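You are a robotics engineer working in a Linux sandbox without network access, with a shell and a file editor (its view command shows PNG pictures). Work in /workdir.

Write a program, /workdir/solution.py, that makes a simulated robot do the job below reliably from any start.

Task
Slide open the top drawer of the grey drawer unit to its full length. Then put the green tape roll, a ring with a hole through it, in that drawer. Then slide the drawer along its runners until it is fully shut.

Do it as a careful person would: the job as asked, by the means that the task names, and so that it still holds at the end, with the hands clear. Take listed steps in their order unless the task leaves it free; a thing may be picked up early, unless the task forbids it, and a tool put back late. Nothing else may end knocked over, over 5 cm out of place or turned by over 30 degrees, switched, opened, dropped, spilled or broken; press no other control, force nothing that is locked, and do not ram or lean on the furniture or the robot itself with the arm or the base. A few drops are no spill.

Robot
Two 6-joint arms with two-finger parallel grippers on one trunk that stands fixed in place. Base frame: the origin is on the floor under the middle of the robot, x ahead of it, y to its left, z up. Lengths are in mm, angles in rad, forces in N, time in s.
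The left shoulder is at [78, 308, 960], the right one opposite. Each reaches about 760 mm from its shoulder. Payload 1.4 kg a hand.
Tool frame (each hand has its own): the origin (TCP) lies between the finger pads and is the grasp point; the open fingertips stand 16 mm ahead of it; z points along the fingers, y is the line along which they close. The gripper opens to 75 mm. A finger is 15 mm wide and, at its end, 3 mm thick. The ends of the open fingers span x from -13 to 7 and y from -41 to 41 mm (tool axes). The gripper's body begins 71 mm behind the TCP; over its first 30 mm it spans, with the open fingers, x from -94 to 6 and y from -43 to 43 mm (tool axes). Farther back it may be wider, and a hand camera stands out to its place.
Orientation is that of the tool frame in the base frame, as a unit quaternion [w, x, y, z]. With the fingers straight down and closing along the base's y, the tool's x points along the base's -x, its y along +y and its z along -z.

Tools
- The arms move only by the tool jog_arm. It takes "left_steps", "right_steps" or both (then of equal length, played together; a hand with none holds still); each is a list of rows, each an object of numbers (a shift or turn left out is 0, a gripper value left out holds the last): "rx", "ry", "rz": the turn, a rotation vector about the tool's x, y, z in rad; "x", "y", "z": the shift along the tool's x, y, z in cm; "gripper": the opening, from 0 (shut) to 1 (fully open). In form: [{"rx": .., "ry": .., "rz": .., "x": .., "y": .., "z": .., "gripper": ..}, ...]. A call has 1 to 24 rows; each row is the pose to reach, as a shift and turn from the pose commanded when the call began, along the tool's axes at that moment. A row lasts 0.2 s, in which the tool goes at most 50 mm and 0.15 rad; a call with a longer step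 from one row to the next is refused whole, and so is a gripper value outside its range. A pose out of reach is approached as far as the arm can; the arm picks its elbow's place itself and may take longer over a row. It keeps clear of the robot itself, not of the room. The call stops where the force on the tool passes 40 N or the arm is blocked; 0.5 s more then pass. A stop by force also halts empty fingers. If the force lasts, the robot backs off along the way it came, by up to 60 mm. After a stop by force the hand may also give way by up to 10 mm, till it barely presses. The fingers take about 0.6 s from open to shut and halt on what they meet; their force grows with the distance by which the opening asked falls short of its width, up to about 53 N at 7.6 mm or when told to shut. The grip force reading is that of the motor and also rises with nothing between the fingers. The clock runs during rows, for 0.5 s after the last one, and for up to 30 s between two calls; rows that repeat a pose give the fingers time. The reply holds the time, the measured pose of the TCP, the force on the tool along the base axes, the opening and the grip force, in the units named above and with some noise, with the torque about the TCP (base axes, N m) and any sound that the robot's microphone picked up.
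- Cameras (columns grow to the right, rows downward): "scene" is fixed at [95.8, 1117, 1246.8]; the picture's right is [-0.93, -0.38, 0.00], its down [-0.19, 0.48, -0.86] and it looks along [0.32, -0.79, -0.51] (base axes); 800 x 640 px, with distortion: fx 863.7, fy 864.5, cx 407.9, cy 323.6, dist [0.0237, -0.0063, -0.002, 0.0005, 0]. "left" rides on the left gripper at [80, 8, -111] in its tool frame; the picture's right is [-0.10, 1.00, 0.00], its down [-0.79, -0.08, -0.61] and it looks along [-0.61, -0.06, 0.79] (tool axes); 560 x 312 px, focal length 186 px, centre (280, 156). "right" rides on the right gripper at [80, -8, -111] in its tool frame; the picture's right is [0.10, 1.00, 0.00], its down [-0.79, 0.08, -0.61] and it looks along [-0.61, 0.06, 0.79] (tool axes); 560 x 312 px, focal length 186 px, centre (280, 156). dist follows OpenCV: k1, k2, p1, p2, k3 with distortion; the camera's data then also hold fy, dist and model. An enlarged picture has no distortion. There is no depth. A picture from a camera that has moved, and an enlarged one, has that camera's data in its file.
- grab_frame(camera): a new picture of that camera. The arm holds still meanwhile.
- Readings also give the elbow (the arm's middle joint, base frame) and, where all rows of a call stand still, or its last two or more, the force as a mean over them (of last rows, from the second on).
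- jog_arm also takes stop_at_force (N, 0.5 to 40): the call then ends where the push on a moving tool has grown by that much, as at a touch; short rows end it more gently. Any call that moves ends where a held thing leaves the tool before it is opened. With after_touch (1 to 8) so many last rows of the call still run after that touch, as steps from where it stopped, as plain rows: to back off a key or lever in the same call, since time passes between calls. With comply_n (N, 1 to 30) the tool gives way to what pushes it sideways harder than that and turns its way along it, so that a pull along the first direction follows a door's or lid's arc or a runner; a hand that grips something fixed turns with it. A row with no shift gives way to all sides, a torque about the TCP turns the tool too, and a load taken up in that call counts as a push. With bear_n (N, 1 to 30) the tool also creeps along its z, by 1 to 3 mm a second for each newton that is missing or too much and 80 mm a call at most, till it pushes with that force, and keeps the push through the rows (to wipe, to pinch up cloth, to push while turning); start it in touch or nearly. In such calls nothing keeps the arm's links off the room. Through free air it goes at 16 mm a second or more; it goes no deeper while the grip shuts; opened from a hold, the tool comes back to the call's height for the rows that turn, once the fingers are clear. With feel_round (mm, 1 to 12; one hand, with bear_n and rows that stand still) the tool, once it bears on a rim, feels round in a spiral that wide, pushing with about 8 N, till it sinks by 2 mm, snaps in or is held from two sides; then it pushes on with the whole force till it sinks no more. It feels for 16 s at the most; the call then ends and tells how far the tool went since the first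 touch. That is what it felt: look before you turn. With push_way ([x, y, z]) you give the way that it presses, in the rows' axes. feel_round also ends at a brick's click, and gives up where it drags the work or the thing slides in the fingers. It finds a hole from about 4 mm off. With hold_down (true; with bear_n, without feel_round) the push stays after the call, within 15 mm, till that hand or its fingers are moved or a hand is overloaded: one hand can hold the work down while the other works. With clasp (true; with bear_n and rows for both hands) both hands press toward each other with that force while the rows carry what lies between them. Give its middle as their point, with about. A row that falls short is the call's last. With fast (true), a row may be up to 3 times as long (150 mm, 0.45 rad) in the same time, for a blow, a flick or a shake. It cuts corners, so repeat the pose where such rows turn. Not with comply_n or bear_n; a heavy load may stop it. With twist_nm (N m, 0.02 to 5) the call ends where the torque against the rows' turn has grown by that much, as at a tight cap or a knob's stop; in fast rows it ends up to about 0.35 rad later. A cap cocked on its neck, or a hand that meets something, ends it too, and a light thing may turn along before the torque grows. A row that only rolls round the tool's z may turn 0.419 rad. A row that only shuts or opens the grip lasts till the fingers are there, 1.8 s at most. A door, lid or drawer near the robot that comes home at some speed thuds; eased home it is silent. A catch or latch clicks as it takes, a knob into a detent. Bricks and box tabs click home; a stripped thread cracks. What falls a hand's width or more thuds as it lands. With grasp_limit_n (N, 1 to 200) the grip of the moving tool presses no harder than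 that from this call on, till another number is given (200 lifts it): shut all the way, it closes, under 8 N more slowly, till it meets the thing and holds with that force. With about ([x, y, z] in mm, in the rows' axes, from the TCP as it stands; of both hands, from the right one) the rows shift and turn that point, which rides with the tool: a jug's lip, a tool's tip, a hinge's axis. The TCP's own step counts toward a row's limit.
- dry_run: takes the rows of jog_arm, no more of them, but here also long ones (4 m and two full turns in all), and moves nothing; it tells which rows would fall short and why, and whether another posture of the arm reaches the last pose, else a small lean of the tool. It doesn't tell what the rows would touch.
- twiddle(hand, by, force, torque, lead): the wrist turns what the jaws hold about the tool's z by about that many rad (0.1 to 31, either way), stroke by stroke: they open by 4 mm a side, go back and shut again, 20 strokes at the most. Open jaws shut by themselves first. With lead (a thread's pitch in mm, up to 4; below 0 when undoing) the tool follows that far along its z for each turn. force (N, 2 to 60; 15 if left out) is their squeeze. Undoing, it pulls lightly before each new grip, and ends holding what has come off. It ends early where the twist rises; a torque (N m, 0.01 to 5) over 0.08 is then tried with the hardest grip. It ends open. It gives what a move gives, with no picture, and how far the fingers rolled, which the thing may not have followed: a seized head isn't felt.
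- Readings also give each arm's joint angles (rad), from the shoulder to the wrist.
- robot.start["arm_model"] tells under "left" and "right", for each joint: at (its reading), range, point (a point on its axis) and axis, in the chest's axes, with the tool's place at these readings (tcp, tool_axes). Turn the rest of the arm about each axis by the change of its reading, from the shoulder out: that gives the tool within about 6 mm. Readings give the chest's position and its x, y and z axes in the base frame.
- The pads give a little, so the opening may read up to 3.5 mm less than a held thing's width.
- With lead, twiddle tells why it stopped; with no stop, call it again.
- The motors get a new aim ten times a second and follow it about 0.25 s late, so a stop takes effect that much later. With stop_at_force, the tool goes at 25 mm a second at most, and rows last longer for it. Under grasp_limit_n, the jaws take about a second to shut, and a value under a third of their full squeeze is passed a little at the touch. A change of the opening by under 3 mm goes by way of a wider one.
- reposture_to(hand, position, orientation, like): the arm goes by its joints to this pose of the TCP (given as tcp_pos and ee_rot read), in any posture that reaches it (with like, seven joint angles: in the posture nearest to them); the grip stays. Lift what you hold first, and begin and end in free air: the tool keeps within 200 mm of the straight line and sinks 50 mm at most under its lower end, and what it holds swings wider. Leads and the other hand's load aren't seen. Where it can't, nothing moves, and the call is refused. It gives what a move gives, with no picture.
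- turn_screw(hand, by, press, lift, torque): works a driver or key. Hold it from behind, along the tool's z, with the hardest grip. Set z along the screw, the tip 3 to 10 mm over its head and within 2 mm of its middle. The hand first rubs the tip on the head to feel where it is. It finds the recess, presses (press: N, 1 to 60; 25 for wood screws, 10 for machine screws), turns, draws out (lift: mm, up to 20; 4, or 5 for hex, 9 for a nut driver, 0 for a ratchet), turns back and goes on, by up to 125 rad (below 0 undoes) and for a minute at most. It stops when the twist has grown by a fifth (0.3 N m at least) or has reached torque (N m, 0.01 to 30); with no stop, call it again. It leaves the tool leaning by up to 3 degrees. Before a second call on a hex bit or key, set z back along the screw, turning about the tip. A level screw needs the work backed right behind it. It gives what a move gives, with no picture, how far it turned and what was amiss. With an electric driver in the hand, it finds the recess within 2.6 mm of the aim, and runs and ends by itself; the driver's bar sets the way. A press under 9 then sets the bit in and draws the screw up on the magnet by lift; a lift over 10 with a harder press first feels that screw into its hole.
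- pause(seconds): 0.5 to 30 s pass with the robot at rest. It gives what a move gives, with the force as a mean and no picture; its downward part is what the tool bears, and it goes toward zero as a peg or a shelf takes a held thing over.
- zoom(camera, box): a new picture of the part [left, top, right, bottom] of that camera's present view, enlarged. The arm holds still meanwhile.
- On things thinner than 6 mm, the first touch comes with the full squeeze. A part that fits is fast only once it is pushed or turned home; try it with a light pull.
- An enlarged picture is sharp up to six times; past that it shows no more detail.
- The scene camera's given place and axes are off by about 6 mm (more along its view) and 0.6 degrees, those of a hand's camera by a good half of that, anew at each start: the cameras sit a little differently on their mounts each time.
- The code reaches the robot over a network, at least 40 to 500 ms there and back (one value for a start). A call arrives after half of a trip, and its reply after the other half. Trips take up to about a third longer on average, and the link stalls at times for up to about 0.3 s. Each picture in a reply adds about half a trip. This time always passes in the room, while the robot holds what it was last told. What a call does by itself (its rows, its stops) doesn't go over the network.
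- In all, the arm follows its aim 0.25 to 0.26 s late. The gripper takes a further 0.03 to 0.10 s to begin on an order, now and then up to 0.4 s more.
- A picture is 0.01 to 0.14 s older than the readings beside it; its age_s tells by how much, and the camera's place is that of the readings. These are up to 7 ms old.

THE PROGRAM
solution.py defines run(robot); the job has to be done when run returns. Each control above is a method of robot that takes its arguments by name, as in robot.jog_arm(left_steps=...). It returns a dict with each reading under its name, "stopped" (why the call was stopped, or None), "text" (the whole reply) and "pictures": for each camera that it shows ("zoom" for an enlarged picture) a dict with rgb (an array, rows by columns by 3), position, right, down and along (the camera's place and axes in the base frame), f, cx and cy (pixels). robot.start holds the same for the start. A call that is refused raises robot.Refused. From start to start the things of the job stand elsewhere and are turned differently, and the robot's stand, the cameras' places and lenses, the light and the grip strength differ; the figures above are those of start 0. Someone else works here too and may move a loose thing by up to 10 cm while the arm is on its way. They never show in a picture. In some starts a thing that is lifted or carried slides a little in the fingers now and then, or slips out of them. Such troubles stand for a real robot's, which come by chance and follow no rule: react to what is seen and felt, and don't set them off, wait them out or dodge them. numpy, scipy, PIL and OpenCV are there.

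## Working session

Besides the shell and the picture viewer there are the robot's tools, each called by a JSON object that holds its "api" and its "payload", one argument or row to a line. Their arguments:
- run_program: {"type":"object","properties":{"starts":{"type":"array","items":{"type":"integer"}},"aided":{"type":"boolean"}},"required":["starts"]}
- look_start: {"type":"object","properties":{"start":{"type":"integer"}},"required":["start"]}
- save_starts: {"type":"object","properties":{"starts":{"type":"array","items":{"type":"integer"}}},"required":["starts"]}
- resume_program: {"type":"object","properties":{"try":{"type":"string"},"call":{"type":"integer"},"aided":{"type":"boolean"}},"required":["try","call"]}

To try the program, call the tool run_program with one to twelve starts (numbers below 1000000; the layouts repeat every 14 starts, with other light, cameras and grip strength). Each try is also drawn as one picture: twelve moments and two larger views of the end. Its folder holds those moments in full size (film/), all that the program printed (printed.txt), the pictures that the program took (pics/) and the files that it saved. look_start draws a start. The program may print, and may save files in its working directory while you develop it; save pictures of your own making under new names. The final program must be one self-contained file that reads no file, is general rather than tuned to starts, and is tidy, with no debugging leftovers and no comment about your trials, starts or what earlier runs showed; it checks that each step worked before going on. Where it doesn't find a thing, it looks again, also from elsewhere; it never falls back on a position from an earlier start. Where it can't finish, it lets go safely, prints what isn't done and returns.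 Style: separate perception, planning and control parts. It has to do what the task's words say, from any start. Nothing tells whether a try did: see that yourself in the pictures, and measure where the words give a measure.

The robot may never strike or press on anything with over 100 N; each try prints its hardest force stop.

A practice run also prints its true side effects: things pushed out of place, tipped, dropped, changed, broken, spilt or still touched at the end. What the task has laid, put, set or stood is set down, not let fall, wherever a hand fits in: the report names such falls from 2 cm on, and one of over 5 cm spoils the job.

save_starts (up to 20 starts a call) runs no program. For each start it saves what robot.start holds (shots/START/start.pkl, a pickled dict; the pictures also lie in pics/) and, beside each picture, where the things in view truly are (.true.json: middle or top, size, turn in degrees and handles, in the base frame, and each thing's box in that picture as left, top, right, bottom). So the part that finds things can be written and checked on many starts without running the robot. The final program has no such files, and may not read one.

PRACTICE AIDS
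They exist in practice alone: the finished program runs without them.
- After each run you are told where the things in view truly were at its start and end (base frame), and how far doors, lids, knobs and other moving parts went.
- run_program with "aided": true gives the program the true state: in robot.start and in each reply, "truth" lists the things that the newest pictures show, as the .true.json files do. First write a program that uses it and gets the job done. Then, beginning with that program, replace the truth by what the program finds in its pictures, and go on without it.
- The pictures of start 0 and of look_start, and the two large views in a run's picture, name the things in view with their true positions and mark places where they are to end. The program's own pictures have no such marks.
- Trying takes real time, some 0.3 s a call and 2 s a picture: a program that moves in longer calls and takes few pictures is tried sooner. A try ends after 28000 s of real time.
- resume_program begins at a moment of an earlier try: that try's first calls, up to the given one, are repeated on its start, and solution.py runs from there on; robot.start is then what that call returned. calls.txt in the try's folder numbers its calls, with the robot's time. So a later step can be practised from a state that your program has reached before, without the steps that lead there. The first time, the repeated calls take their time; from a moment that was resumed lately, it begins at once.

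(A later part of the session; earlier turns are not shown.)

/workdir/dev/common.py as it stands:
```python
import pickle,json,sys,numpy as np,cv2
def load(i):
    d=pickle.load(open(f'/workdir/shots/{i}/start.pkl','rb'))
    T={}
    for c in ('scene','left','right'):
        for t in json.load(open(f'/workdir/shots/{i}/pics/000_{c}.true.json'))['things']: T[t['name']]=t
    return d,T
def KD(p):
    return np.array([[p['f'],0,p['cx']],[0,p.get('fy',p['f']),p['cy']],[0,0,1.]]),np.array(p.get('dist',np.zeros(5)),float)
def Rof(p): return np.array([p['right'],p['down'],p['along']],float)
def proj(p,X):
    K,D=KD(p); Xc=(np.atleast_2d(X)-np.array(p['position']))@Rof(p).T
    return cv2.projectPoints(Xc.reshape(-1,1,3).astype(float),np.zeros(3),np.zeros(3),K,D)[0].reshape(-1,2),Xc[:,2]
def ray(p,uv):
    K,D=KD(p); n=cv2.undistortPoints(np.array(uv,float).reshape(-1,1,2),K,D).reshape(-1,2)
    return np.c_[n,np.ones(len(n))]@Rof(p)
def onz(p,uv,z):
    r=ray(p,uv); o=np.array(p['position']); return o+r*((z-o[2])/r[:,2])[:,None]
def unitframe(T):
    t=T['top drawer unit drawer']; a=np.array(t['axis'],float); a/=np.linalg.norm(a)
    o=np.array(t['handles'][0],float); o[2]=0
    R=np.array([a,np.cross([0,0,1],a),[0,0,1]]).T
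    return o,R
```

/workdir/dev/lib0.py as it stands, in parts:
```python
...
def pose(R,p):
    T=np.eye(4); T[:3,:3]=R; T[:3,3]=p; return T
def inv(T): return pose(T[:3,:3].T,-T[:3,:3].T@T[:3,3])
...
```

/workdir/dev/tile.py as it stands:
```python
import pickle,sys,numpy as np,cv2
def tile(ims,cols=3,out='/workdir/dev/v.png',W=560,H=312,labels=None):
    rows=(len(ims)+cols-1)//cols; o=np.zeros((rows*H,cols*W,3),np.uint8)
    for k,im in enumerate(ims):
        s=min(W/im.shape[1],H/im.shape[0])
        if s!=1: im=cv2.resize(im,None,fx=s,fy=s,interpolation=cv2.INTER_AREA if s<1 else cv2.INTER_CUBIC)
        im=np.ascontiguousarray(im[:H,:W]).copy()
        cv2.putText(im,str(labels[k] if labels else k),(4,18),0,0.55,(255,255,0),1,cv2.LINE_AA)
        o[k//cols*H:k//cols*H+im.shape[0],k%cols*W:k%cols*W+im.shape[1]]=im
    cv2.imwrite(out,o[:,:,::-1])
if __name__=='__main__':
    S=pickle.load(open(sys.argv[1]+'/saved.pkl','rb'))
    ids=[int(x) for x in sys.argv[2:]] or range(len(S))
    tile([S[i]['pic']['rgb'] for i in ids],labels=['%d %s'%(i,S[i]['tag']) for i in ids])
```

```bash
cd /workdir/dev; python3 - <<'E'
from common import *
from lib0 import *
from tile import *
ims=[]
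for i in (0,7,3,10,13,4):
    d,T=load(i); p=d['pictures']['scene']; q=d['left_ee_rot']; Tt=pose(Rot.from_quat([*q[1:],q[0]]).as_matrix(),d['left_tcp_pos'])
    f=lambda X:proj(p,np.array(X,float)@Tt[:3,:3].T+Tt[:3,3])[0]
    c=f([(-20,0,-120)])[0]; im=np.clip(255*(p['rgb']/255.)**0.5,0,255).astype(np.uint8)
    M=np.array([[1.6,0,265-1.6*c[0]],[0,1.6,265-1.6*c[1]]]); im=cv2.warpAffine(im,M,(530,530),flags=cv2.INTER_CUBIC)
    g=lambda X:(f(X)*1.6+M[:,2]).round().astype(int)
    for X in[(80,8,-111),(0,37.5,16),(0,-37.5,16),(-44,0,-166),(-44,0,-240)]: cv2.circle(im,tuple(g([X])[0]),3,(255,0,0),-1)
    for z in(-71,-101): cv2.polylines(im,[g([(6,43,z),(-94,43,z),(-94,-43,z),(6,-43,z)])],True,(0,255,0),1)
    for x in(-150,-100,100): cv2.circle(im,tuple(g([(x,0,-166)])[0]),3,(255,255,0),-1)
    ims.append(im)
tile(ims,W=530,H=530)
E
```

```text
(no output)
```

View /workdir/dev/v.png

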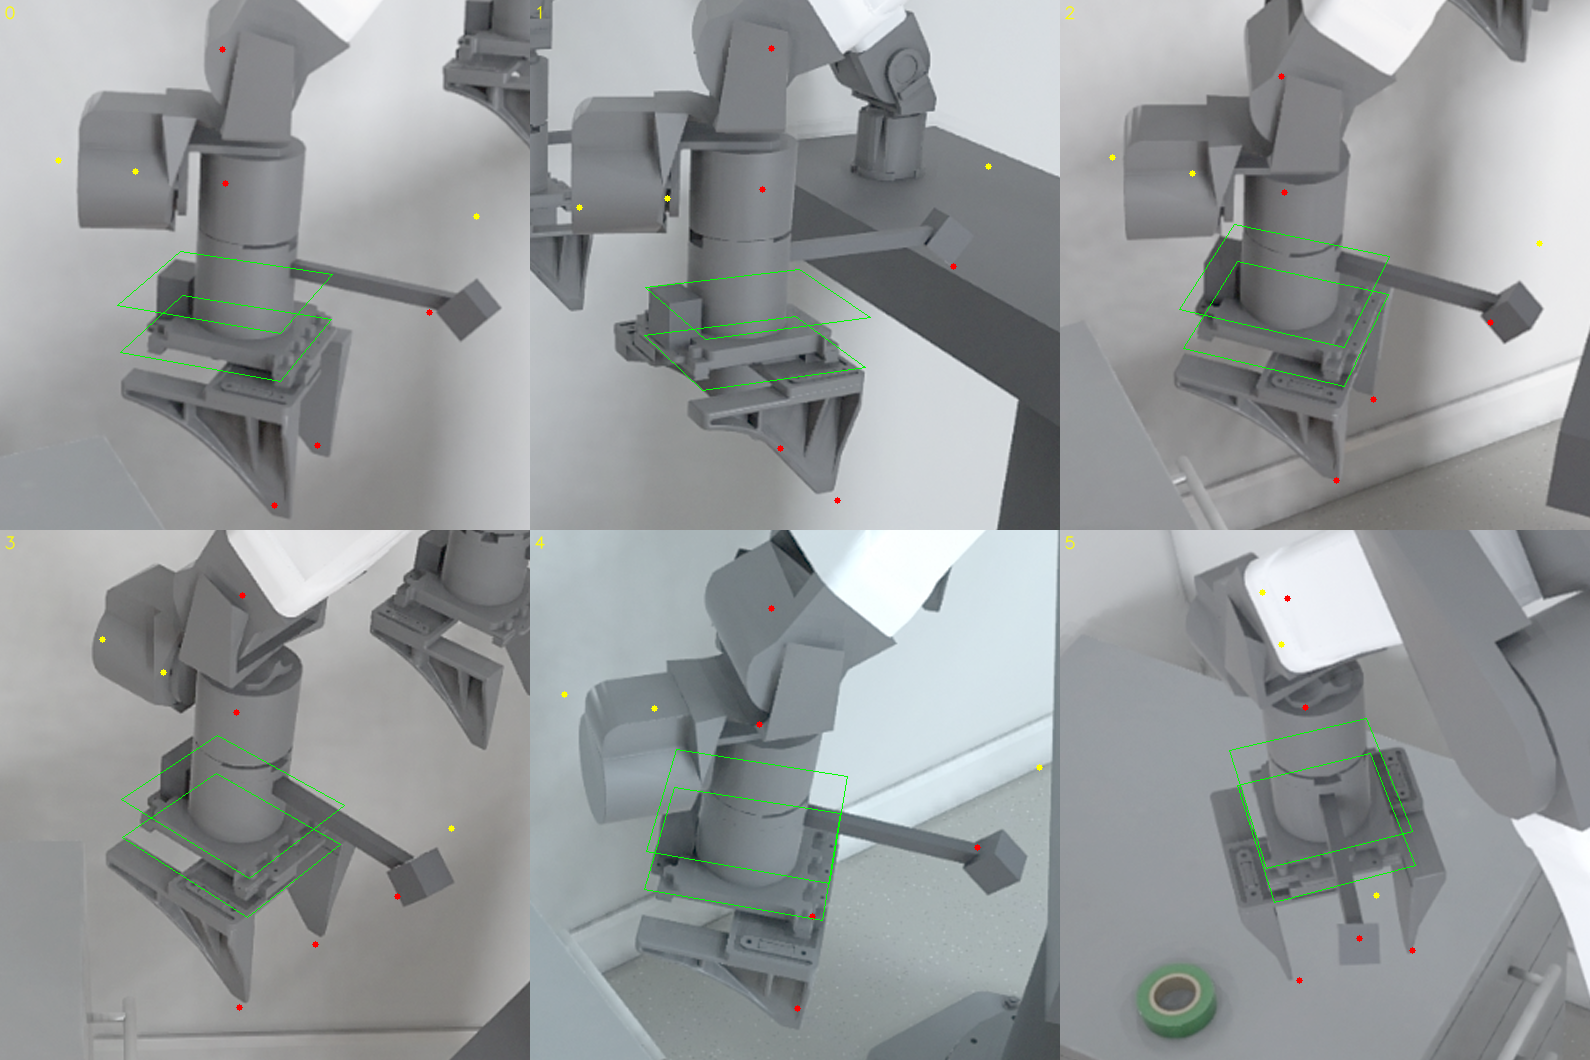

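```bash
mkdir -p /workdir/src; cd /workdir/src; cat > a_head.py <<'E'
"""Open the top drawer fully, lay the green tape roll in it, and shut the drawer.

Lengths are in mm, angles in rad. Poses are 4 x 4 matrices. The "unit frame" has its
origin on the floor under the shut top handle, x along the way the drawers open, z up.

Parts: geometry, perception (pictures to poses), planning (poses and ways for the arms),
control (moving an arm), and the job itself.
"""
import itertools
from dataclasses import dataclass

import cv2
import numpy as np
from scipy import ndimage
from scipy.optimize import least_squares
from scipy.spatial.transform import Rotation

# The drawer unit's make, in the unit frame.
FRONT, BACK, HALF_WIDTH, FOOT, TOP = -37.0, -592.0, 210.0, 48.0, 600.0
BAR_HEIGHTS, BAR_HALF, BAR_RADIUS, POST_Y = (516.0, 367.0, 157.0), 85.0, 6.0, 64.0
GAP_HEIGHTS = (576.0, 457.5, 278.0)
PANEL_BACK, PANEL_FOOT, PANEL_TOP = -55.0, 459.0, 574.0
TRAY_FRONT, TRAY_BACK, TRAY_FLOOR, TRAY_RIM = -68.0, -534.0, 490.0, 550.0
WALL_INNER, WALL_OUTER = 166.0, 178.0
TRAVEL = 455.0

# The tape roll's make.
TAPE_RADIUS, TAPE_CORE_RADIUS, TAPE_HOLE_RADIUS, TAPE_HEIGHT = 31.0, 19.0, 16.0, 19.0

FULL_OPENING = 75.0
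X, Y, Z = np.eye(3)


class Trouble(Exception):
    """A step did not work out."""


# ======================================================================================
# Geometry
# ======================================================================================

def normed(v):
    v = np.asarray(v, float)
    return v / np.linalg.norm(v, axis=-1, keepdims=True)


def turn(vector):
    return Rotation.from_rotvec(vector).as_matrix()


def turn_vector(matrix):
    return Rotation.from_matrix(matrix).as_rotvec()


def pose(axes=np.eye(3), place=(0.0, 0.0, 0.0)):
    result = np.eye(4)
    result[:3, :3], result[:3, 3] = axes, place
    return result


def inverse(p):
    return pose(p[:3, :3].T, -p[:3, :3].T @ p[:3, 3])


def apply(p, points):
    return np.asarray(points, float) @ p[:3, :3].T + p[:3, 3]


def shifted(p, by):
    return pose(p[:3, :3], p[:3, 3] + by)


def heading(azimuth):
    return np.array([np.cos(azimuth), np.sin(azimuth), 0.0])


def azimuth_of(v):
    return np.arctan2(v[1], v[0])


def leaning(azimuth, lean, roll=0.0):
    """Tool axes with the fingers leaning from straight down toward an azimuth."""
    return turn(Z * azimuth) @ turn(Y * (np.pi - lean)) @ turn(Z * roll)


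def gap_between(a, b):
    """Distance and angle between two poses."""
    return (np.linalg.norm(a[:3, 3] - b[:3, 3]),
            np.linalg.norm(turn_vector(a[:3, :3].T @ b[:3, :3])))


def line_of_poses(a, b, step=30.0, turn_step=0.1):
    """Evenly spaced poses after a, up to b."""
    distance, angle = gap_between(a, b)
    count = max(1, int(np.ceil(max(distance / step, angle / turn_step))))
    shares = np.arange(1, count + 1)[:, None] / count
    poses = np.tile(np.eye(4), (count, 1, 1))
    poses[:, :3, :3] = a[:3, :3] @ turn(shares * turn_vector(a[:3, :3].T @ b[:3, :3]))
    poses[:, :3, 3] = a[:3, 3] + shares * (b[:3, 3] - a[:3, 3])
    return poses


def unit_boxes(opening):
    """The unit's solid parts as (low corner, high corner), with its top drawer pulled out."""
    under = TRAY_FLOOR - 12
    panel = PANEL_BACK + opening
    return np.array([
        [[BACK, -HALF_WIDTH, FOOT], [FRONT, HALF_WIDTH, TOP]],
        [[panel, -HALF_WIDTH, PANEL_FOOT], [FRONT + opening, HALF_WIDTH, PANEL_TOP]],
        [[TRAY_FRONT + opening, -WALL_OUTER, under], [panel, WALL_OUTER, TRAY_RIM]],
        [[TRAY_FRONT, -WALL_OUTER, under], [panel, WALL_OUTER, TRAY_FLOOR]],
        [[TRAY_FRONT, -WALL_OUTER, under], [panel, -WALL_INNER, TRAY_RIM]],
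        [[TRAY_FRONT, WALL_INNER, under], [panel, WALL_OUTER, TRAY_RIM]]])


E
cat > b_see.py <<'E'
# ======================================================================================
# Perception
# ======================================================================================

class View:
    """An undistorted picture with its camera; for a hand camera also the tool's reading."""

    def __init__(self, picture, tool=None, width=FULL_OPENING):
        self.rgb = np.ascontiguousarray(picture["rgb"], np.uint8)
        self.focal = np.array([picture["f"], picture.get("fy", picture["f"])], float)
        self.centre = np.array([picture["cx"], picture["cy"]], float)
        axes = np.array([picture[k] for k in ("right", "down", "along")], float).T
        self.camera = pose(Rotation.from_matrix(axes).as_matrix(), picture["position"])
        self.shade = np.log(self.rgb.astype(np.float32).mean(axis=2) + 10)
        self.tool = tool
        self.hidden = np.zeros(self.shade.shape, np.uint8)
        if tool is not None:
            self.mount = inverse(tool) @ self.camera
            self._hide_gripper(width)

    def _hide_gripper(self, width):
        body = [(x, y, z) for x in (-94, 8) for y in (-50, 50) for z in (-56, -115)]
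        fingers = [[(x, side * (width / 2 + y), z) for x, y, z in
                    ((7, 0, 16), (7, 3, 16), (-13, 0, 16), (-13, 3, 16),
                     (7, 0, -70), (7, 25, -55), (-94, 0, -55), (-94, 25, -70), (7, 25, -70))]
                   for side in (-1, 1)]
        for part in [body] + fingers:
            outline = cv2.convexHull(self.project(self.mount, part).round().astype(np.int32))
            cv2.fillConvexPoly(self.hidden, outline, 1)
            cv2.polylines(self.hidden, [outline], True, 1, int(self.focal[0] / 16))

    def project(self, camera, points):
        local = apply(inverse(camera), points)
        return local[..., :2] / np.maximum(local[..., 2:], 1.0) * self.focal + self.centre

    def rays(self, camera, pixels):
        flat = (np.asarray(pixels, float) - self.centre) / self.focal
        return np.concatenate([flat, np.ones_like(flat[..., :1])], -1) @ camera[:3, :3].T

    def on_level(self, camera, pixels, height):
        rays = self.rays(camera, pixels)
        return camera[:3, 3] + rays * (height - camera[2, 3]) / np.minimum(rays[..., 2:], -1e-3)

    def sample(self, layer, pixels):
        """Values of a layer at pixels; NaN beyond the picture and where the gripper is."""
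        layer = np.where(self.hidden > 0, np.nan, layer).astype(np.float32)
        where = np.moveaxis(np.asarray(pixels)[..., ::-1], -1, 0)
        return ndimage.map_coordinates(layer, where, order=1, cval=np.nan, prefilter=False)


def unblocked(eye, points, boxes):
    """Which points the eye sees past the boxes."""
    way = (points - eye)[:, None, :] + 1e-9
    low, high = (boxes[:, 0] + 1.5 - eye) / way, (boxes[:, 1] - 1.5 - eye) / way
    enter, leave = np.minimum(low, high).max(axis=2), np.maximum(low, high).min(axis=2)
    return ~((enter < leave) & (enter < 1) & (leave > 0)).any(axis=1)


# ---- The drawer unit: its edges are fitted to a hand camera's picture ----

STEP, SEAM, BRIGHT_INSIDE = range(3)


def unit_lines(eye, opening):
    """The unit's lines as (start, end, kind, moves with the drawer, a point inside)."""
    lines = []

    def add(a, b, kind=STEP, moves=False, inside=None):
        by = X * opening * moves
        lines.append((np.add(a, by), np.add(b, by), kind, moves,
                      np.add(a if inside is None else inside, by)))

    def across(x, half, z, kind=STEP, moves=False):
        add((x, -half, z), (x, half, z), kind, moves)

    def rod(a, b, radius, kind, moves):
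        side = radius * normed(np.cross(b - a, eye - a - X * opening * moves))
        for sign in (-1, 1):
            add(a + sign * side, b + sign * side, kind, moves, a)
            if kind == BRIGHT_INSIDE:
                end = (a + b + sign * (b - a)) / 2
                add(end - 0.7 * side, end + 0.7 * side, kind, moves, (a + b) / 2)

    is_open = opening > 25
    for height in BAR_HEIGHTS:
        moves = height == BAR_HEIGHTS[0]
        rod(Z * height - Y * BAR_HALF, Z * height + Y * BAR_HALF, BAR_RADIUS, BRIGHT_INSIDE, moves)
    for height in GAP_HEIGHTS[2 * is_open:]:
        across(FRONT, HALF_WIDTH, height, SEAM)
    for x, z in ((FRONT, TOP), (FRONT, FOOT), (BACK, TOP)):
        across(x, HALF_WIDTH, z)
    for sign in (-1, 1):
        y = sign * HALF_WIDTH
        add((FRONT, y, TOP), (BACK, y, TOP))
        add((FRONT, y, FOOT), (FRONT, y, PANEL_FOOT if is_open else TOP))
        if is_open:
            length = TRAY_FRONT + opening
            add((FRONT, y, PANEL_TOP), (PANEL_BACK, y, PANEL_TOP), moves=True)
            for y, z, kind in ((WALL_OUTER, TRAY_RIM, STEP), (WALL_INNER, TRAY_RIM, STEP),
                               (WALL_INNER, TRAY_FLOOR, SEAM)):
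                add((FRONT, sign * y, z), (length, sign * y, z), kind)
    if is_open:
        across(FRONT, HALF_WIDTH, GAP_HEIGHTS[0] + 2)
        across(FRONT, HALF_WIDTH, PANEL_TOP, moves=True)
        across(PANEL_BACK, HALF_WIDTH, PANEL_TOP, moves=True)
    return lines


def line_pieces(view, camera, opening, spacing=12.0):
    """Short visible pieces of the unit's lines, about evenly spaced in the picture."""
    eye, boxes, rows = camera[:3, 3], unit_boxes(opening), []
    size = np.array(view.shade.shape[::-1])
    for a, b, kind, moves, inside in unit_lines(eye, opening):
        length = np.linalg.norm(b - a)
        count = max(1, int(length / 5)) if length > 20 else 1
        points = a + (b - a) * (np.arange(count)[:, None] + 0.5) / count
        pixels = view.project(camera, points)
        seen = ((points - eye) @ camera[:3, 2] > 30) & ((pixels > 0) & (pixels < size - 1)).all(1)
        seen &= unblocked(eye, points, boxes)
        points, pixels = points[seen], pixels[seen]
        along = view.project(camera, points + (b - a) / length) - pixels
        scale = np.linalg.norm(along, axis=1)
        run = np.floor(np.cumsum(scale * length / count) / spacing + 0.5)
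        for i in np.flatnonzero((np.diff(run, prepend=0) > 0) | (count == 1)):
            normal = np.array([along[i, 1], -along[i, 0]]) / max(scale[i], 1e-6)
            if (view.project(camera, points[i] + normed(inside - a + 1e-9)) - pixels[i]) @ normal < 0:
                normal = -normal
            half = min(spacing, scale[i] * length) / 2
            rows.append([*points[i], *pixels[i], *normal, half, kind, moves])
    rows = np.array(rows).reshape(-1, 10)
    return rows[view.hidden[rows[:, 4].astype(int), rows[:, 3].astype(int)] == 0]


def strongest_peaks(response, offsets, keep):
    """Offsets and heights of the highest local maxima in each row."""
    left, mid, right = response[:, :-2], response[:, 1:-1], response[:, 2:]
    height = np.nan_to_num(np.where((mid > left) & (mid >= right), np.maximum(mid, 0), 0))
    with np.errstate(all="ignore"):
        fine = np.clip(np.nan_to_num(0.5 * (left - right) / (left - 2 * mid + right)), -0.5, 0.5)
    best = np.argsort(-height, axis=1)[:, :keep]
    places = offsets[1:-1] + fine * (offsets[1] - offsets[0])
    return np.take_along_axis(places, best, 1), np.take_along_axis(height, best, 1)


def edge_candidates(view, pieces, reach):
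    """For each piece, where across it the picture shows such a line, and how clearly (0 to 1)."""
    offsets = np.arange(-reach - 4.0, reach + 5.0)
    normal, kind = pieces[:, 5:7], pieces[:, 8:9]
    along = normal[:, ::-1] * (1, -1) * pieces[:, 7:8]
    pixels = (pieces[:, None, None, 3:5] + offsets[:, None, None] * normal[:, None, None]
              + np.linspace(-1, 1, 7)[:, None] * along[:, None, None])
    profile = view.sample(view.shade, pixels).mean(axis=2)
    slope = ndimage.gaussian_filter1d(profile, 0.9, order=1, truncate=3, mode="nearest")
    dip = ndimage.correlate1d(profile, np.array([1, 1, -1, -2, -1, 1, 1]) / 6, mode="nearest")
    response = np.where(kind == STEP, abs(slope), np.where(kind == SEAM, dip, slope / 2))
    places, heights = strongest_peaks(response, offsets, 3 + int(reach) // 5)
    return places, heights ** 2 / (heights ** 2 + 0.012 ** 2)


@dataclass
class UnitFit:
    """The tool's pose in the unit frame and the drawer's opening, as a picture shows them."""
    tool: np.ndarray
    opening: float
    score: float = 0.0
    share: float = 0.0
    spread: np.ndarray = None

    def changed(self, by):
        return UnitFit(pose(turn(by[:3]) @ self.tool[:3, :3], self.tool[:3, 3] + by[3:6]),
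                       self.opening + by[6])

    def change_from(self, other):
        return np.r_[turn_vector(self.tool[:3, :3] @ other.tool[:3, :3].T),
                     self.tool[:3, 3] - other.tool[:3, 3], self.opening - other.opening]


def refit_unit(view, fit, guess, doubt, reach, starts):
    """Align the unit's lines from many starts about a fit; the distinct results, best first.

    The unknowns are counted in units of their doubt, from the guess.
    """
    pieces = line_pieces(view, fit.tool @ view.mount, fit.opening)
    if len(pieces) < 8:
        return []
    places, strengths = edge_candidates(view, pieces, reach)
    moved = [view.project(fit.changed(by).tool @ view.mount,
                          pieces[:, :3] + by[6] * pieces[:, 9:] * X) for by in np.diag(doubt) * 0.01]
    slopes = ((np.array(moved) - pieces[:, 3:5]) * pieces[:, 5:7]).sum(axis=2).T / 0.01
    present = fit.change_from(guess) / doubt
    places = places + (slopes @ present)[:, None]

    def match(states, blur):
        misses = places - (states @ slopes.T)[..., None]
        weights = strengths * np.exp(-0.5 * (misses / blur) ** 2)
        pick = weights.argmax(axis=2)[..., None]
        return (np.take_along_axis(weights, pick, 2)[..., 0],
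                np.take_along_axis(misses, pick, 2)[..., 0])

    def merit(states, blur):
        return match(states, blur)[0].sum(axis=1) - 0.5 * (states ** 2).sum(axis=1)

    states, blurs = present[None], (2.5, 2.0, 1.5, 1.2, 1.0, 1.0)
    if starts > 1:
        states = present + np.random.default_rng(0).normal(size=(starts, 7))
        states, blurs = states[np.argsort(-merit(states, 5.0))[:starts // 20]], (6, 5, 4, 3) + blurs
    for blur in blurs:
        weights, misses = match(states, blur)
        weights = weights / blur ** 2
        normal = np.einsum("mn,ni,nj->mij", weights, slopes, slopes, optimize=True) + np.eye(7)
        states = states + np.linalg.solve(normal, ((weights * misses) @ slopes - states)[..., None])[..., 0]
    merits, results, taken = merit(states, 1.2), [], []
    for i in np.argsort(-merits):
        if len(results) < 4 and all(abs(slopes @ (states[i] - s)).max() > 3 for s in taken):
            result = guess.changed(states[i] * doubt)
            result.score, result.share = merits[i], match(states[i:i + 1], 1.2)[0].mean()
            result.spread = np.linalg.inv(normal[i]) * np.outer(doubt, doubt)
            results.append(result)
            taken.append(states[i])
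    return results


def fit_unit(view, guess, turn_doubt, shift_doubt, opening_doubt):
    """The best fit of the unit near a guess, or None."""
    doubt = np.r_[[turn_doubt] * 3, [shift_doubt] * 3, opening_doubt]
    fits = refit_unit(view, guess, guess, doubt, 45, 3000)
    for reach in (10, 6, 5):
        fits = [better for fit in fits for better in refit_unit(view, fit, guess, doubt, reach, 1)]
    return max(fits, key=lambda fit: fit.score, default=None)


def handle_guesses(view, count=6, cell=5.0):
    """Level poses of the unit at which bright bars line up with its three handles."""
    ridges = cv2.morphologyEx(cv2.GaussianBlur(view.shade, (0, 0), 0.7), cv2.MORPH_TOPHAT,
                              cv2.getStructuringElement(cv2.MORPH_ELLIPSE, (11, 11)))
    ridges = np.clip((ridges - 0.08) / 0.25, 0, 1)
    ridges *= cv2.cvtColor(view.rgb, cv2.COLOR_RGB2HSV)[..., 1] < 90
    xs, ys = np.meshgrid(np.arange(100, 1000, cell), np.arange(-900, 900, cell))
    layers = [np.nan_to_num(view.sample(ridges, view.project(
        view.camera, np.dstack([xs, ys, np.full_like(xs, height)])))) for height in BAR_HEIGHTS]
    u, v = np.meshgrid(*[np.arange(-28, 29) * cell] * 2)
    yaws, scores = np.radians(np.arange(0, 180, 5)), []
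    for yaw in yaws:
        off, along = abs(u * np.cos(yaw) + v * np.sin(yaw)), abs(v * np.cos(yaw) - u * np.sin(yaw))
        bar = (off < 6) & (along < BAR_HALF)
        beside = (off > 14) & (off < 30) & (along < BAR_HALF)
        beyond = (off < 6) & (along > BAR_HALF + 15) & (along < BAR_HALF + 50)
        kernel = (bar / bar.sum() - beside / beside.sum() - 0.7 * beyond / beyond.sum())
        scores.append(sum(cv2.dilate(cv2.filter2D(layer, -1, kernel), np.ones((slack, slack)))
                          for layer, slack in zip(layers, (1, 5, 11))))
    best, best_yaw, guesses = np.max(scores, axis=0), np.argmax(scores, axis=0), []
    for _ in range(count):
        i = np.unravel_index(best.argmax(), best.shape)
        place, yaw = np.array([xs[i], ys[i], 0]), yaws[best_yaw[i]]
        if heading(yaw) @ place > 0:
            yaw += np.pi
        guesses.append(pose(turn(Z * yaw), place))
        best[np.hypot(xs - xs[i], ys - ys[i]) < 50] = -np.inf
    return guesses


def search_unit(view):
    """The best fit of the shut unit anywhere in a hand camera's picture, or None."""
    fits = [fit_unit(view, UnitFit(inverse(guess) @ view.tool, 0.0), 0.05, 25.0, 0.1)
            for guess in handle_guesses(view)]
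    return max(filter(None, fits), key=lambda fit: fit.score, default=None)


E
cd ../dev; cat > dv.py <<'E'
import sys,time,glob,json,pickle
src=''.join(open(f).read() for f in sorted(glob.glob('/workdir/src/[a-e]_*.py')))
exec(compile(src,'src','exec'))
from tile import tile
from common import load
np.set_printoptions(precision=1,suppress=True,linewidth=170)
def unitframe(T):
    t=T['top drawer unit drawer']; a=normed(t['axis'])
    o=np.array(t['handles'][0],float)-a*t['now']; o[2]=0
    return pose(np.array([a,np.cross(Z,a),Z]).T,o)
def toolof(d,s):
    q=d[s+'_ee_rot']; return pose(Rotation.from_quat([*q[1:],q[0]]).as_matrix(),d[s+'_tcp_pos'])
def draw(v,fit,mask=True):
    im=np.clip(255*(v.rgb/255.)**0.7,0,255).astype(np.uint8)
    if mask: cv2.drawContours(im,cv2.findContours(v.hidden,0,1)[0],-1,(0,0,255),1)
    if fit is None: return im
    for p in line_pieces(v,fit.tool@v.mount,fit.opening):
        cv2.circle(im,tuple((p[3:5]*16).round().astype(int)),16,[(255,0,0),(255,255,0),(255,0,255)][int(p[8])],-1,cv2.LINE_AA,4)
    return im
def err(v,fit,U):
    T=U@fit.tool; return np.r_[np.degrees(turn_vector(T[:3,:3]@v.tool[:3,:3].T)),T[:3,3]-v.tool[:3,3]]
E
cat > t1.py <<'E'
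from dv import *
ims=[];lab=[]
for i in map(int,sys.argv[1:]):
    d,T=load(i); U=unitframe(T)
    for s in('left','right'):
        v=View(d['pictures'][s],toolof(d,s)); t=time.time(); f=search_unit(v)
        e=err(v,f,U); print(i,s,'%.1fs score %.0f share %.2f'%(time.time()-t,f.score,f.share),e,np.sqrt(np.diag(f.spread))[3:6],'BAD' if abs(e[3:]).max()>35 else '')
        ims.append(draw(v,f)); lab.append('%d %s'%(i,s))
tile(ims[:12],labels=lab)
E
python3 t1.py 0 1 2 7 9 12 3 4 5 6 8 10 11 13
```

```text
0 left 5.9s score 56 share 0.47 [  3.2  -3.    3.4  36.8 -27.5  -6. ] [1.5 1.8 5.8] BAD
0 right 5.9s score 71 share 0.74 [-0.2  1.2 -1.3  2.1  1.6 -3.6] [1.8 3.6 1.9] 
1 left 5.1s score 48 share 0.54 [  0.7   2.7   3.1  63.3 -60.5 -10.8] [1.9 3.1 6.8] BAD
1 right 5.2s score 72 share 0.74 [ 1.4 -1.3  1.   3.  10.2 -4. ] [1.8 2.8 1.6] 
2 left 4.8s score 44 share 0.48 [  2.6   0.4  -2.1  53.3 -41.   -5.8] [1.2 1.7 3.7] BAD
2 right 7.1s score 110 share 0.80 [-1.  -1.4  1.   1.6 -0.4 -5.6] [1.  2.1 1.1] 
7 left 6.1s score 78 share 0.76 [ 0.3  0.7  1.7 -3.3  2.8  1.3] [2.2 2.6 2.3] 
7 right 6.7s score 86 share 0.74 [ 0.3 -1.4 -2.   0.   2.2  0.4] [2.  2.2 2.1] 
9 left 4.8s score 57 share 0.68 [ 1.3  1.3  0.6  4.5 -7.2 -2.2] [3.3 4.1 3. ] 
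9 right 5.0s score 55 share 0.71 [ 0.3 -0.4 -0.4 -4.  -3.1  2. ] [4.3 6.  3.8] 
12 left 4.6s score 53 share 0.72 [-0.1 -3.5  1.  -5.2 -8.4  1.3] [4.5 5.1 3.3] 
12 right 5.5s score 68 share 0.75 [-0.3 -3.4  2.1  2.  -0.6 -6.4] [2.4 2.6 2. ] 
3 left 5.7s score 65 share 0.71 [ -0.5  -3.9   2.2   6.1   8.1 -12.8] [2.2 1.5 4.8] 
3 right 6.9s score 100 share 0.85 [-3.5  0.  -0.2 10.3 -1.8 -8.6] [1.4 3.  1.7] 
4 left 6.0s score 60 share 0.57 [  1.8  -3.5  -1.9   3.3   5.1 -13.6] [0.8 1.7 3. ] 
4 right 6.4s score 78 share 0.83 [ 1.6 -0.3 -2.1  1.7  9.7 -2.5] [1.6 3.  1.6] 
5 left 5.2s score 74 share 0.77 [  0.7   1.8  -3.6   9.9  -0.2 -12.2] [1.2 1.8 2. ] 
5 right 5.7s score 83 share 0.79 [-1.8  0.8 -2.5 10.2 -2.4 -9.7] [1.5 2.9 1.8] 
6 left 5.7s score 73 share 0.72 [ -0.5   2.7  -1.1  11.7 -14.5  -3.2] [0.9 1.8 1.9] 
6 right 6.6s score 102 share 0.84 [ 0.1 -2.4 -2.1  1.3  9.7 -2. ] [1.5 2.9 1.6] 
8 left 5.0s score 71 share 0.69 [  0.1   0.4   1.2  38.6 -26.5  -6.4] [1.  1.8 2.1] BAD
8 right 6.0s score 78 share 0.76 [-1.7 -2.   0.7  3.6  6.1 -1.5] [1.5 2.9 1.6] 
10 left 6.0s score 87 share 0.81 [ 1.1 -1.3  2.1  5.4 -6.3 -4.9] [1.2 1.7 1.8] 
10 right 7.1s score 104 share 0.85 [-1.8 -1.7  2.2  5.8  9.  -3.8] [1.3 2.7 1.5] 
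11 left 5.6s score 70 share 0.66 [-3.3  1.6 -1.9 -0.4 -4.3 -6.9] [1.  2.1 2. ] 
11 right 5.3s score 81 share 0.83 [ 1.6 -1.6 -3.4 -3.5 10.  -4.6] [1.7 4.  1.9] 
13 left 5.0s score 48 share 0.49 [  0.6   0.1   0.7  60.  -52.9  -7.5] [1.4 2.1 4.2] BAD
13 right 5.0s score 75 share 0.78 [ 2.7 -1.9 -0.4 -4.  10.9  1.8] [1.7 3.4 1.8] 
```

```bash
cd /workdir; ls src dev; cd dev; cat > t2.py <<'E'
from dv import *
ims=[];lab=[]
for run,i,ids in(('005_start7',7,{1:0,5:0,7:0,9:0}),('006_start12',12,{0:0,1:0,11:197.8,12:197.8}),('006_start2',2,{0:0,1:0,11:194.4,13:194.4})):
    S=pickle.load(open(f'../runs/{run}/saved.pkl','rb')); U=unitframe(load(i)[1])
    for k,s in ids.items():
        v=View(S[k]['pic'],S[k]['T'],S[k]['w']); t=time.time()
        f=fit_unit(v,UnitFit(inverse(U)@v.tool,s+(10 if s else 0)),0.045,10,12 if s else .1)
        print(i,k,'%.1fs score %.0f share %.2f'%(time.time()-t,f.score,f.share),err(v,f,U),'ds %.1f'%(f.opening-s),np.sqrt(np.diag(f.spread))[3:])
        ims.append(draw(v,f)); lab.append('%d %s'%(i,k))
tile(ims,labels=lab)
E
python3 t2.py
```

```text
dev:
ba.py
ba2.py
common.py
dv.py
e1.py
e2.py
lib0.py
lst.py
m1.py
s0.png
s1.png
s2.png
sheet.py
t1.py
tile.py
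v.png

src:
a_head.py
b_see.py
7 1 0.5s score 99 share 0.76 [ 0.6 -1.  -1.7 -3.4 -3.5  0.5] ds 0.0 [1.2 2.1 0.7 0.1]
7 5 0.4s score 86 share 0.70 [ 1.1 -0.4 -1.3 -2.  -4.2  1.7] ds -0.0 [1.2 1.1 0.6 0.1]
7 7 0.5s score 88 share 0.60 [ 1.2 -0.9 -0.9 -4.5 -9.5 -1.7] ds 0.0 [0.4 1.  0.5 0.1]
7 9 0.8s score 105 share 0.66 [ 1.6 -0.8 -0.7 -3.2 -9.4 -3.3] ds 0.0 [0.3 0.6 0.2 0.1]
12 0 0.8s score 103 share 0.72 [-0.2 -2.5  1.5 -3.   3.   1.6] ds 0.0 [0.4 2.1 0.6 0.1]
12 1 0.9s score 111 share 0.69 [-0.1 -2.6  1.5 -3.4  3.5  1.1] ds 0.0 [0.3 1.3 0.2 0.1]
12 11 1.0s score 112 share 0.87 [ 0.  -2.9  1.9 -0.2  7.4 -1.7] ds 1.2 [1.7 1.9 0.4 1. ]
12 12 0.9s score 120 share 0.83 [-0.6 -2.8  1.5 -0.2  4.6 -1.1] ds 1.8 [1.1 0.8 0.8 0.9]
2 0 0.6s score 115 share 0.83 [ 1.3 -2.1 -2.   2.8  2.2 11.1] ds 0.0 [0.4 1.3 0.6 0.1]
2 1 1.0s score 114 share 0.72 [ 1.3 -2.2 -1.6  2.   3.6 11.3] ds 0.0 [0.3 1.2 0.3 0.1]
2 11 0.7s score 103 share 0.76 [ 1.4 -1.2 -1.9 -6.7  2.6  7. ] ds 1.7 [1.9 2.2 0.5 1.1]
2 13 0.6s score 114 share 0.77 [ 1.6 -0.9 -1.9 -6.8  2.3  8.3] ds 2.1 [1.2 0.8 0.9 0.9]
```

View /workdir/dev/v.png

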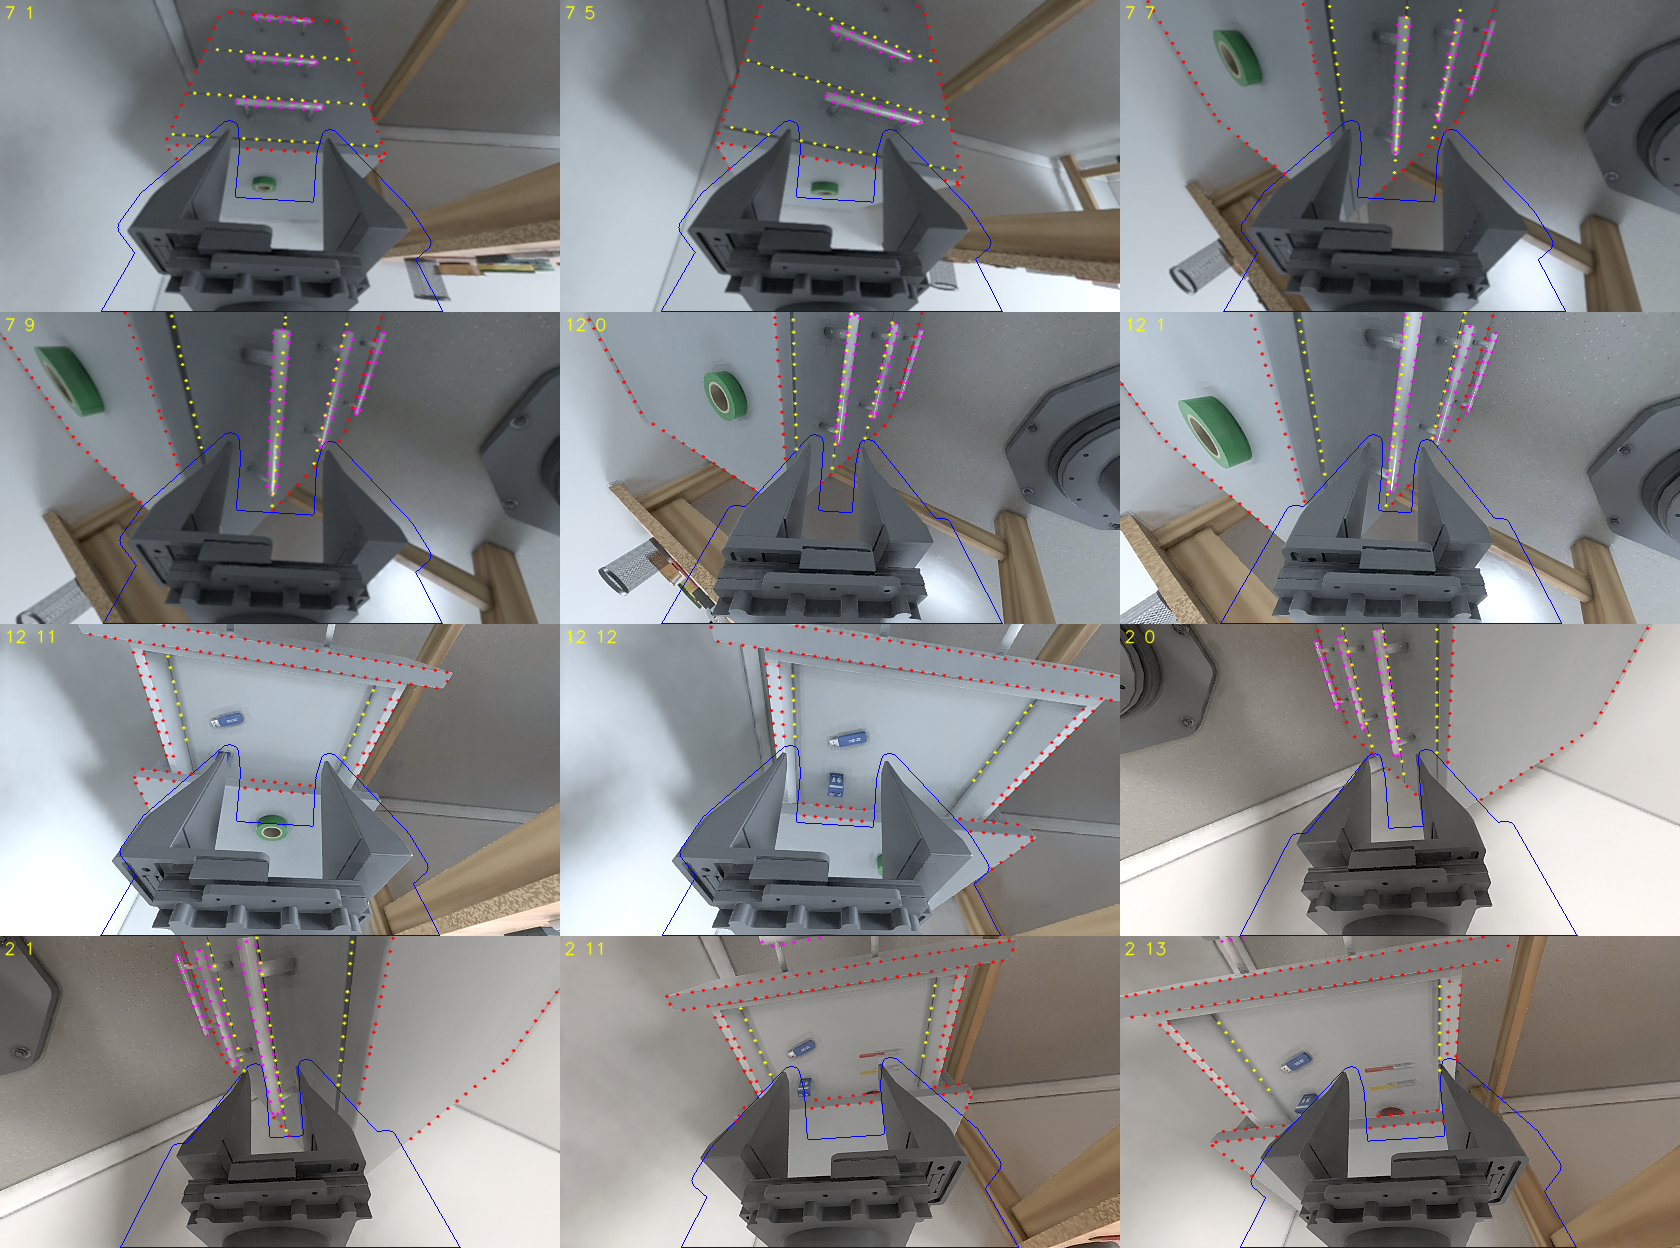

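{"api": "save_starts", "payload": {
  "starts": [14,15,16,17,18,19,20,21,22,23,24,25,26,27,28,29,30,31,32,33]
}}

```text
shots/14: start.pkl, pics/000_scene.true.json, pics/000_right.true.json, pics/000_left.true.json
shots/15: start.pkl, pics/000_scene.true.json, pics/000_right.true.json, pics/000_left.true.json
shots/16: start.pkl, pics/000_scene.true.json, pics/000_right.true.json, pics/000_left.true.json
shots/17: start.pkl, pics/000_scene.true.json, pics/000_right.true.json, pics/000_left.true.json
shots/18: start.pkl, pics/000_scene.true.json, pics/000_right.true.json, pics/000_left.true.json
shots/19: start.pkl, pics/000_scene.true.json, pics/000_right.true.json, pics/000_left.true.json
shots/20: start.pkl, pics/000_scene.true.json, pics/000_right.true.json, pics/000_left.true.json
shots/21: start.pkl, pics/000_scene.true.json, pics/000_right.true.json, pics/000_left.true.json
shots/22: start.pkl, pics/000_scene.true.json, pics/000_right.true.json, pics/000_left.true.json
shots/23: start.pkl, pics/000_scene.true.json, pics/000_right.true.json, pics/000_left.true.json
shots/24: start.pkl, pics/000_scene.true.json, pics/000_right.true.json, pics/000_left.true.json
shots/25: start.pkl, pics/000_scene.true.json, pics/000_right.true.json, pics/000_left.true.json
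shots/26: start.pkl, pics/000_scene.true.json, pics/000_right.true.json, pics/000_left.true.json
shots/27: start.pkl, pics/000_scene.true.json, pics/000_right.true.json, pics/000_left.true.json
shots/28: start.pkl, pics/000_scene.true.json, pics/000_right.true.json, pics/000_left.true.json
shots/29: start.pkl, pics/000_scene.true.json, pics/000_right.true.json, pics/000_left.true.json
shots/30: start.pkl, pics/000_scene.true.json, pics/000_right.true.json, pics/000_left.true.json
shots/31: start.pkl, pics/000_scene.true.json, pics/000_right.true.json, pics/000_left.true.json
shots/32: start.pkl, pics/000_scene.true.json, pics/000_right.true.json, pics/000_left.true.json
shots/33: start.pkl, pics/000_scene.true.json, pics/000_right.true.json, pics/000_left.true.json
```

```bash
cd /workdir/dev; python3 - <<'E'
from dv import *
ims=[]
for i,s in((1,'left'),(2,'right')):
    d,T=load(i); v=View(d['pictures'][s],toolof(d,s))
    im=cv2.resize(np.clip(255*(v.rgb/255.)**0.7,0,255).astype(np.uint8)[110:270,110:450],None,fx=4,fy=4,interpolation=cv2.INTER_CUBIC)
    for sg in(-1,1):
        for p in[(7,37.5,16),(7,40.5,16),(-13,37.5,16),(7,37.5,-55),(7,60,-60),(-94,37.5,-55),(-30,37.5,-15)]:
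            q=(v.project(v.mount,np.array(p)*(1,sg,1))-(110,110)+.5)*4; cv2.circle(im,tuple(q.astype(int)),3,(255,0,0),-1)
    ims.append(im); print(v.mount)
cv2.imwrite('v.png',np.vstack(ims)[:,:,::-1])
E
```

```text
[[  -0.1   -0.8   -0.6   80.4]
 [   1.    -0.1   -0.1    8.2]
 [   0.    -0.6    0.8 -110.8]
 [   0.     0.     0.     1. ]]
[[   0.1   -0.8   -0.6   80.3]
 [   1.     0.1    0.1   -7.3]
 [  -0.    -0.6    0.8 -111. ]
 [   0.     0.     0.     1. ]]
```

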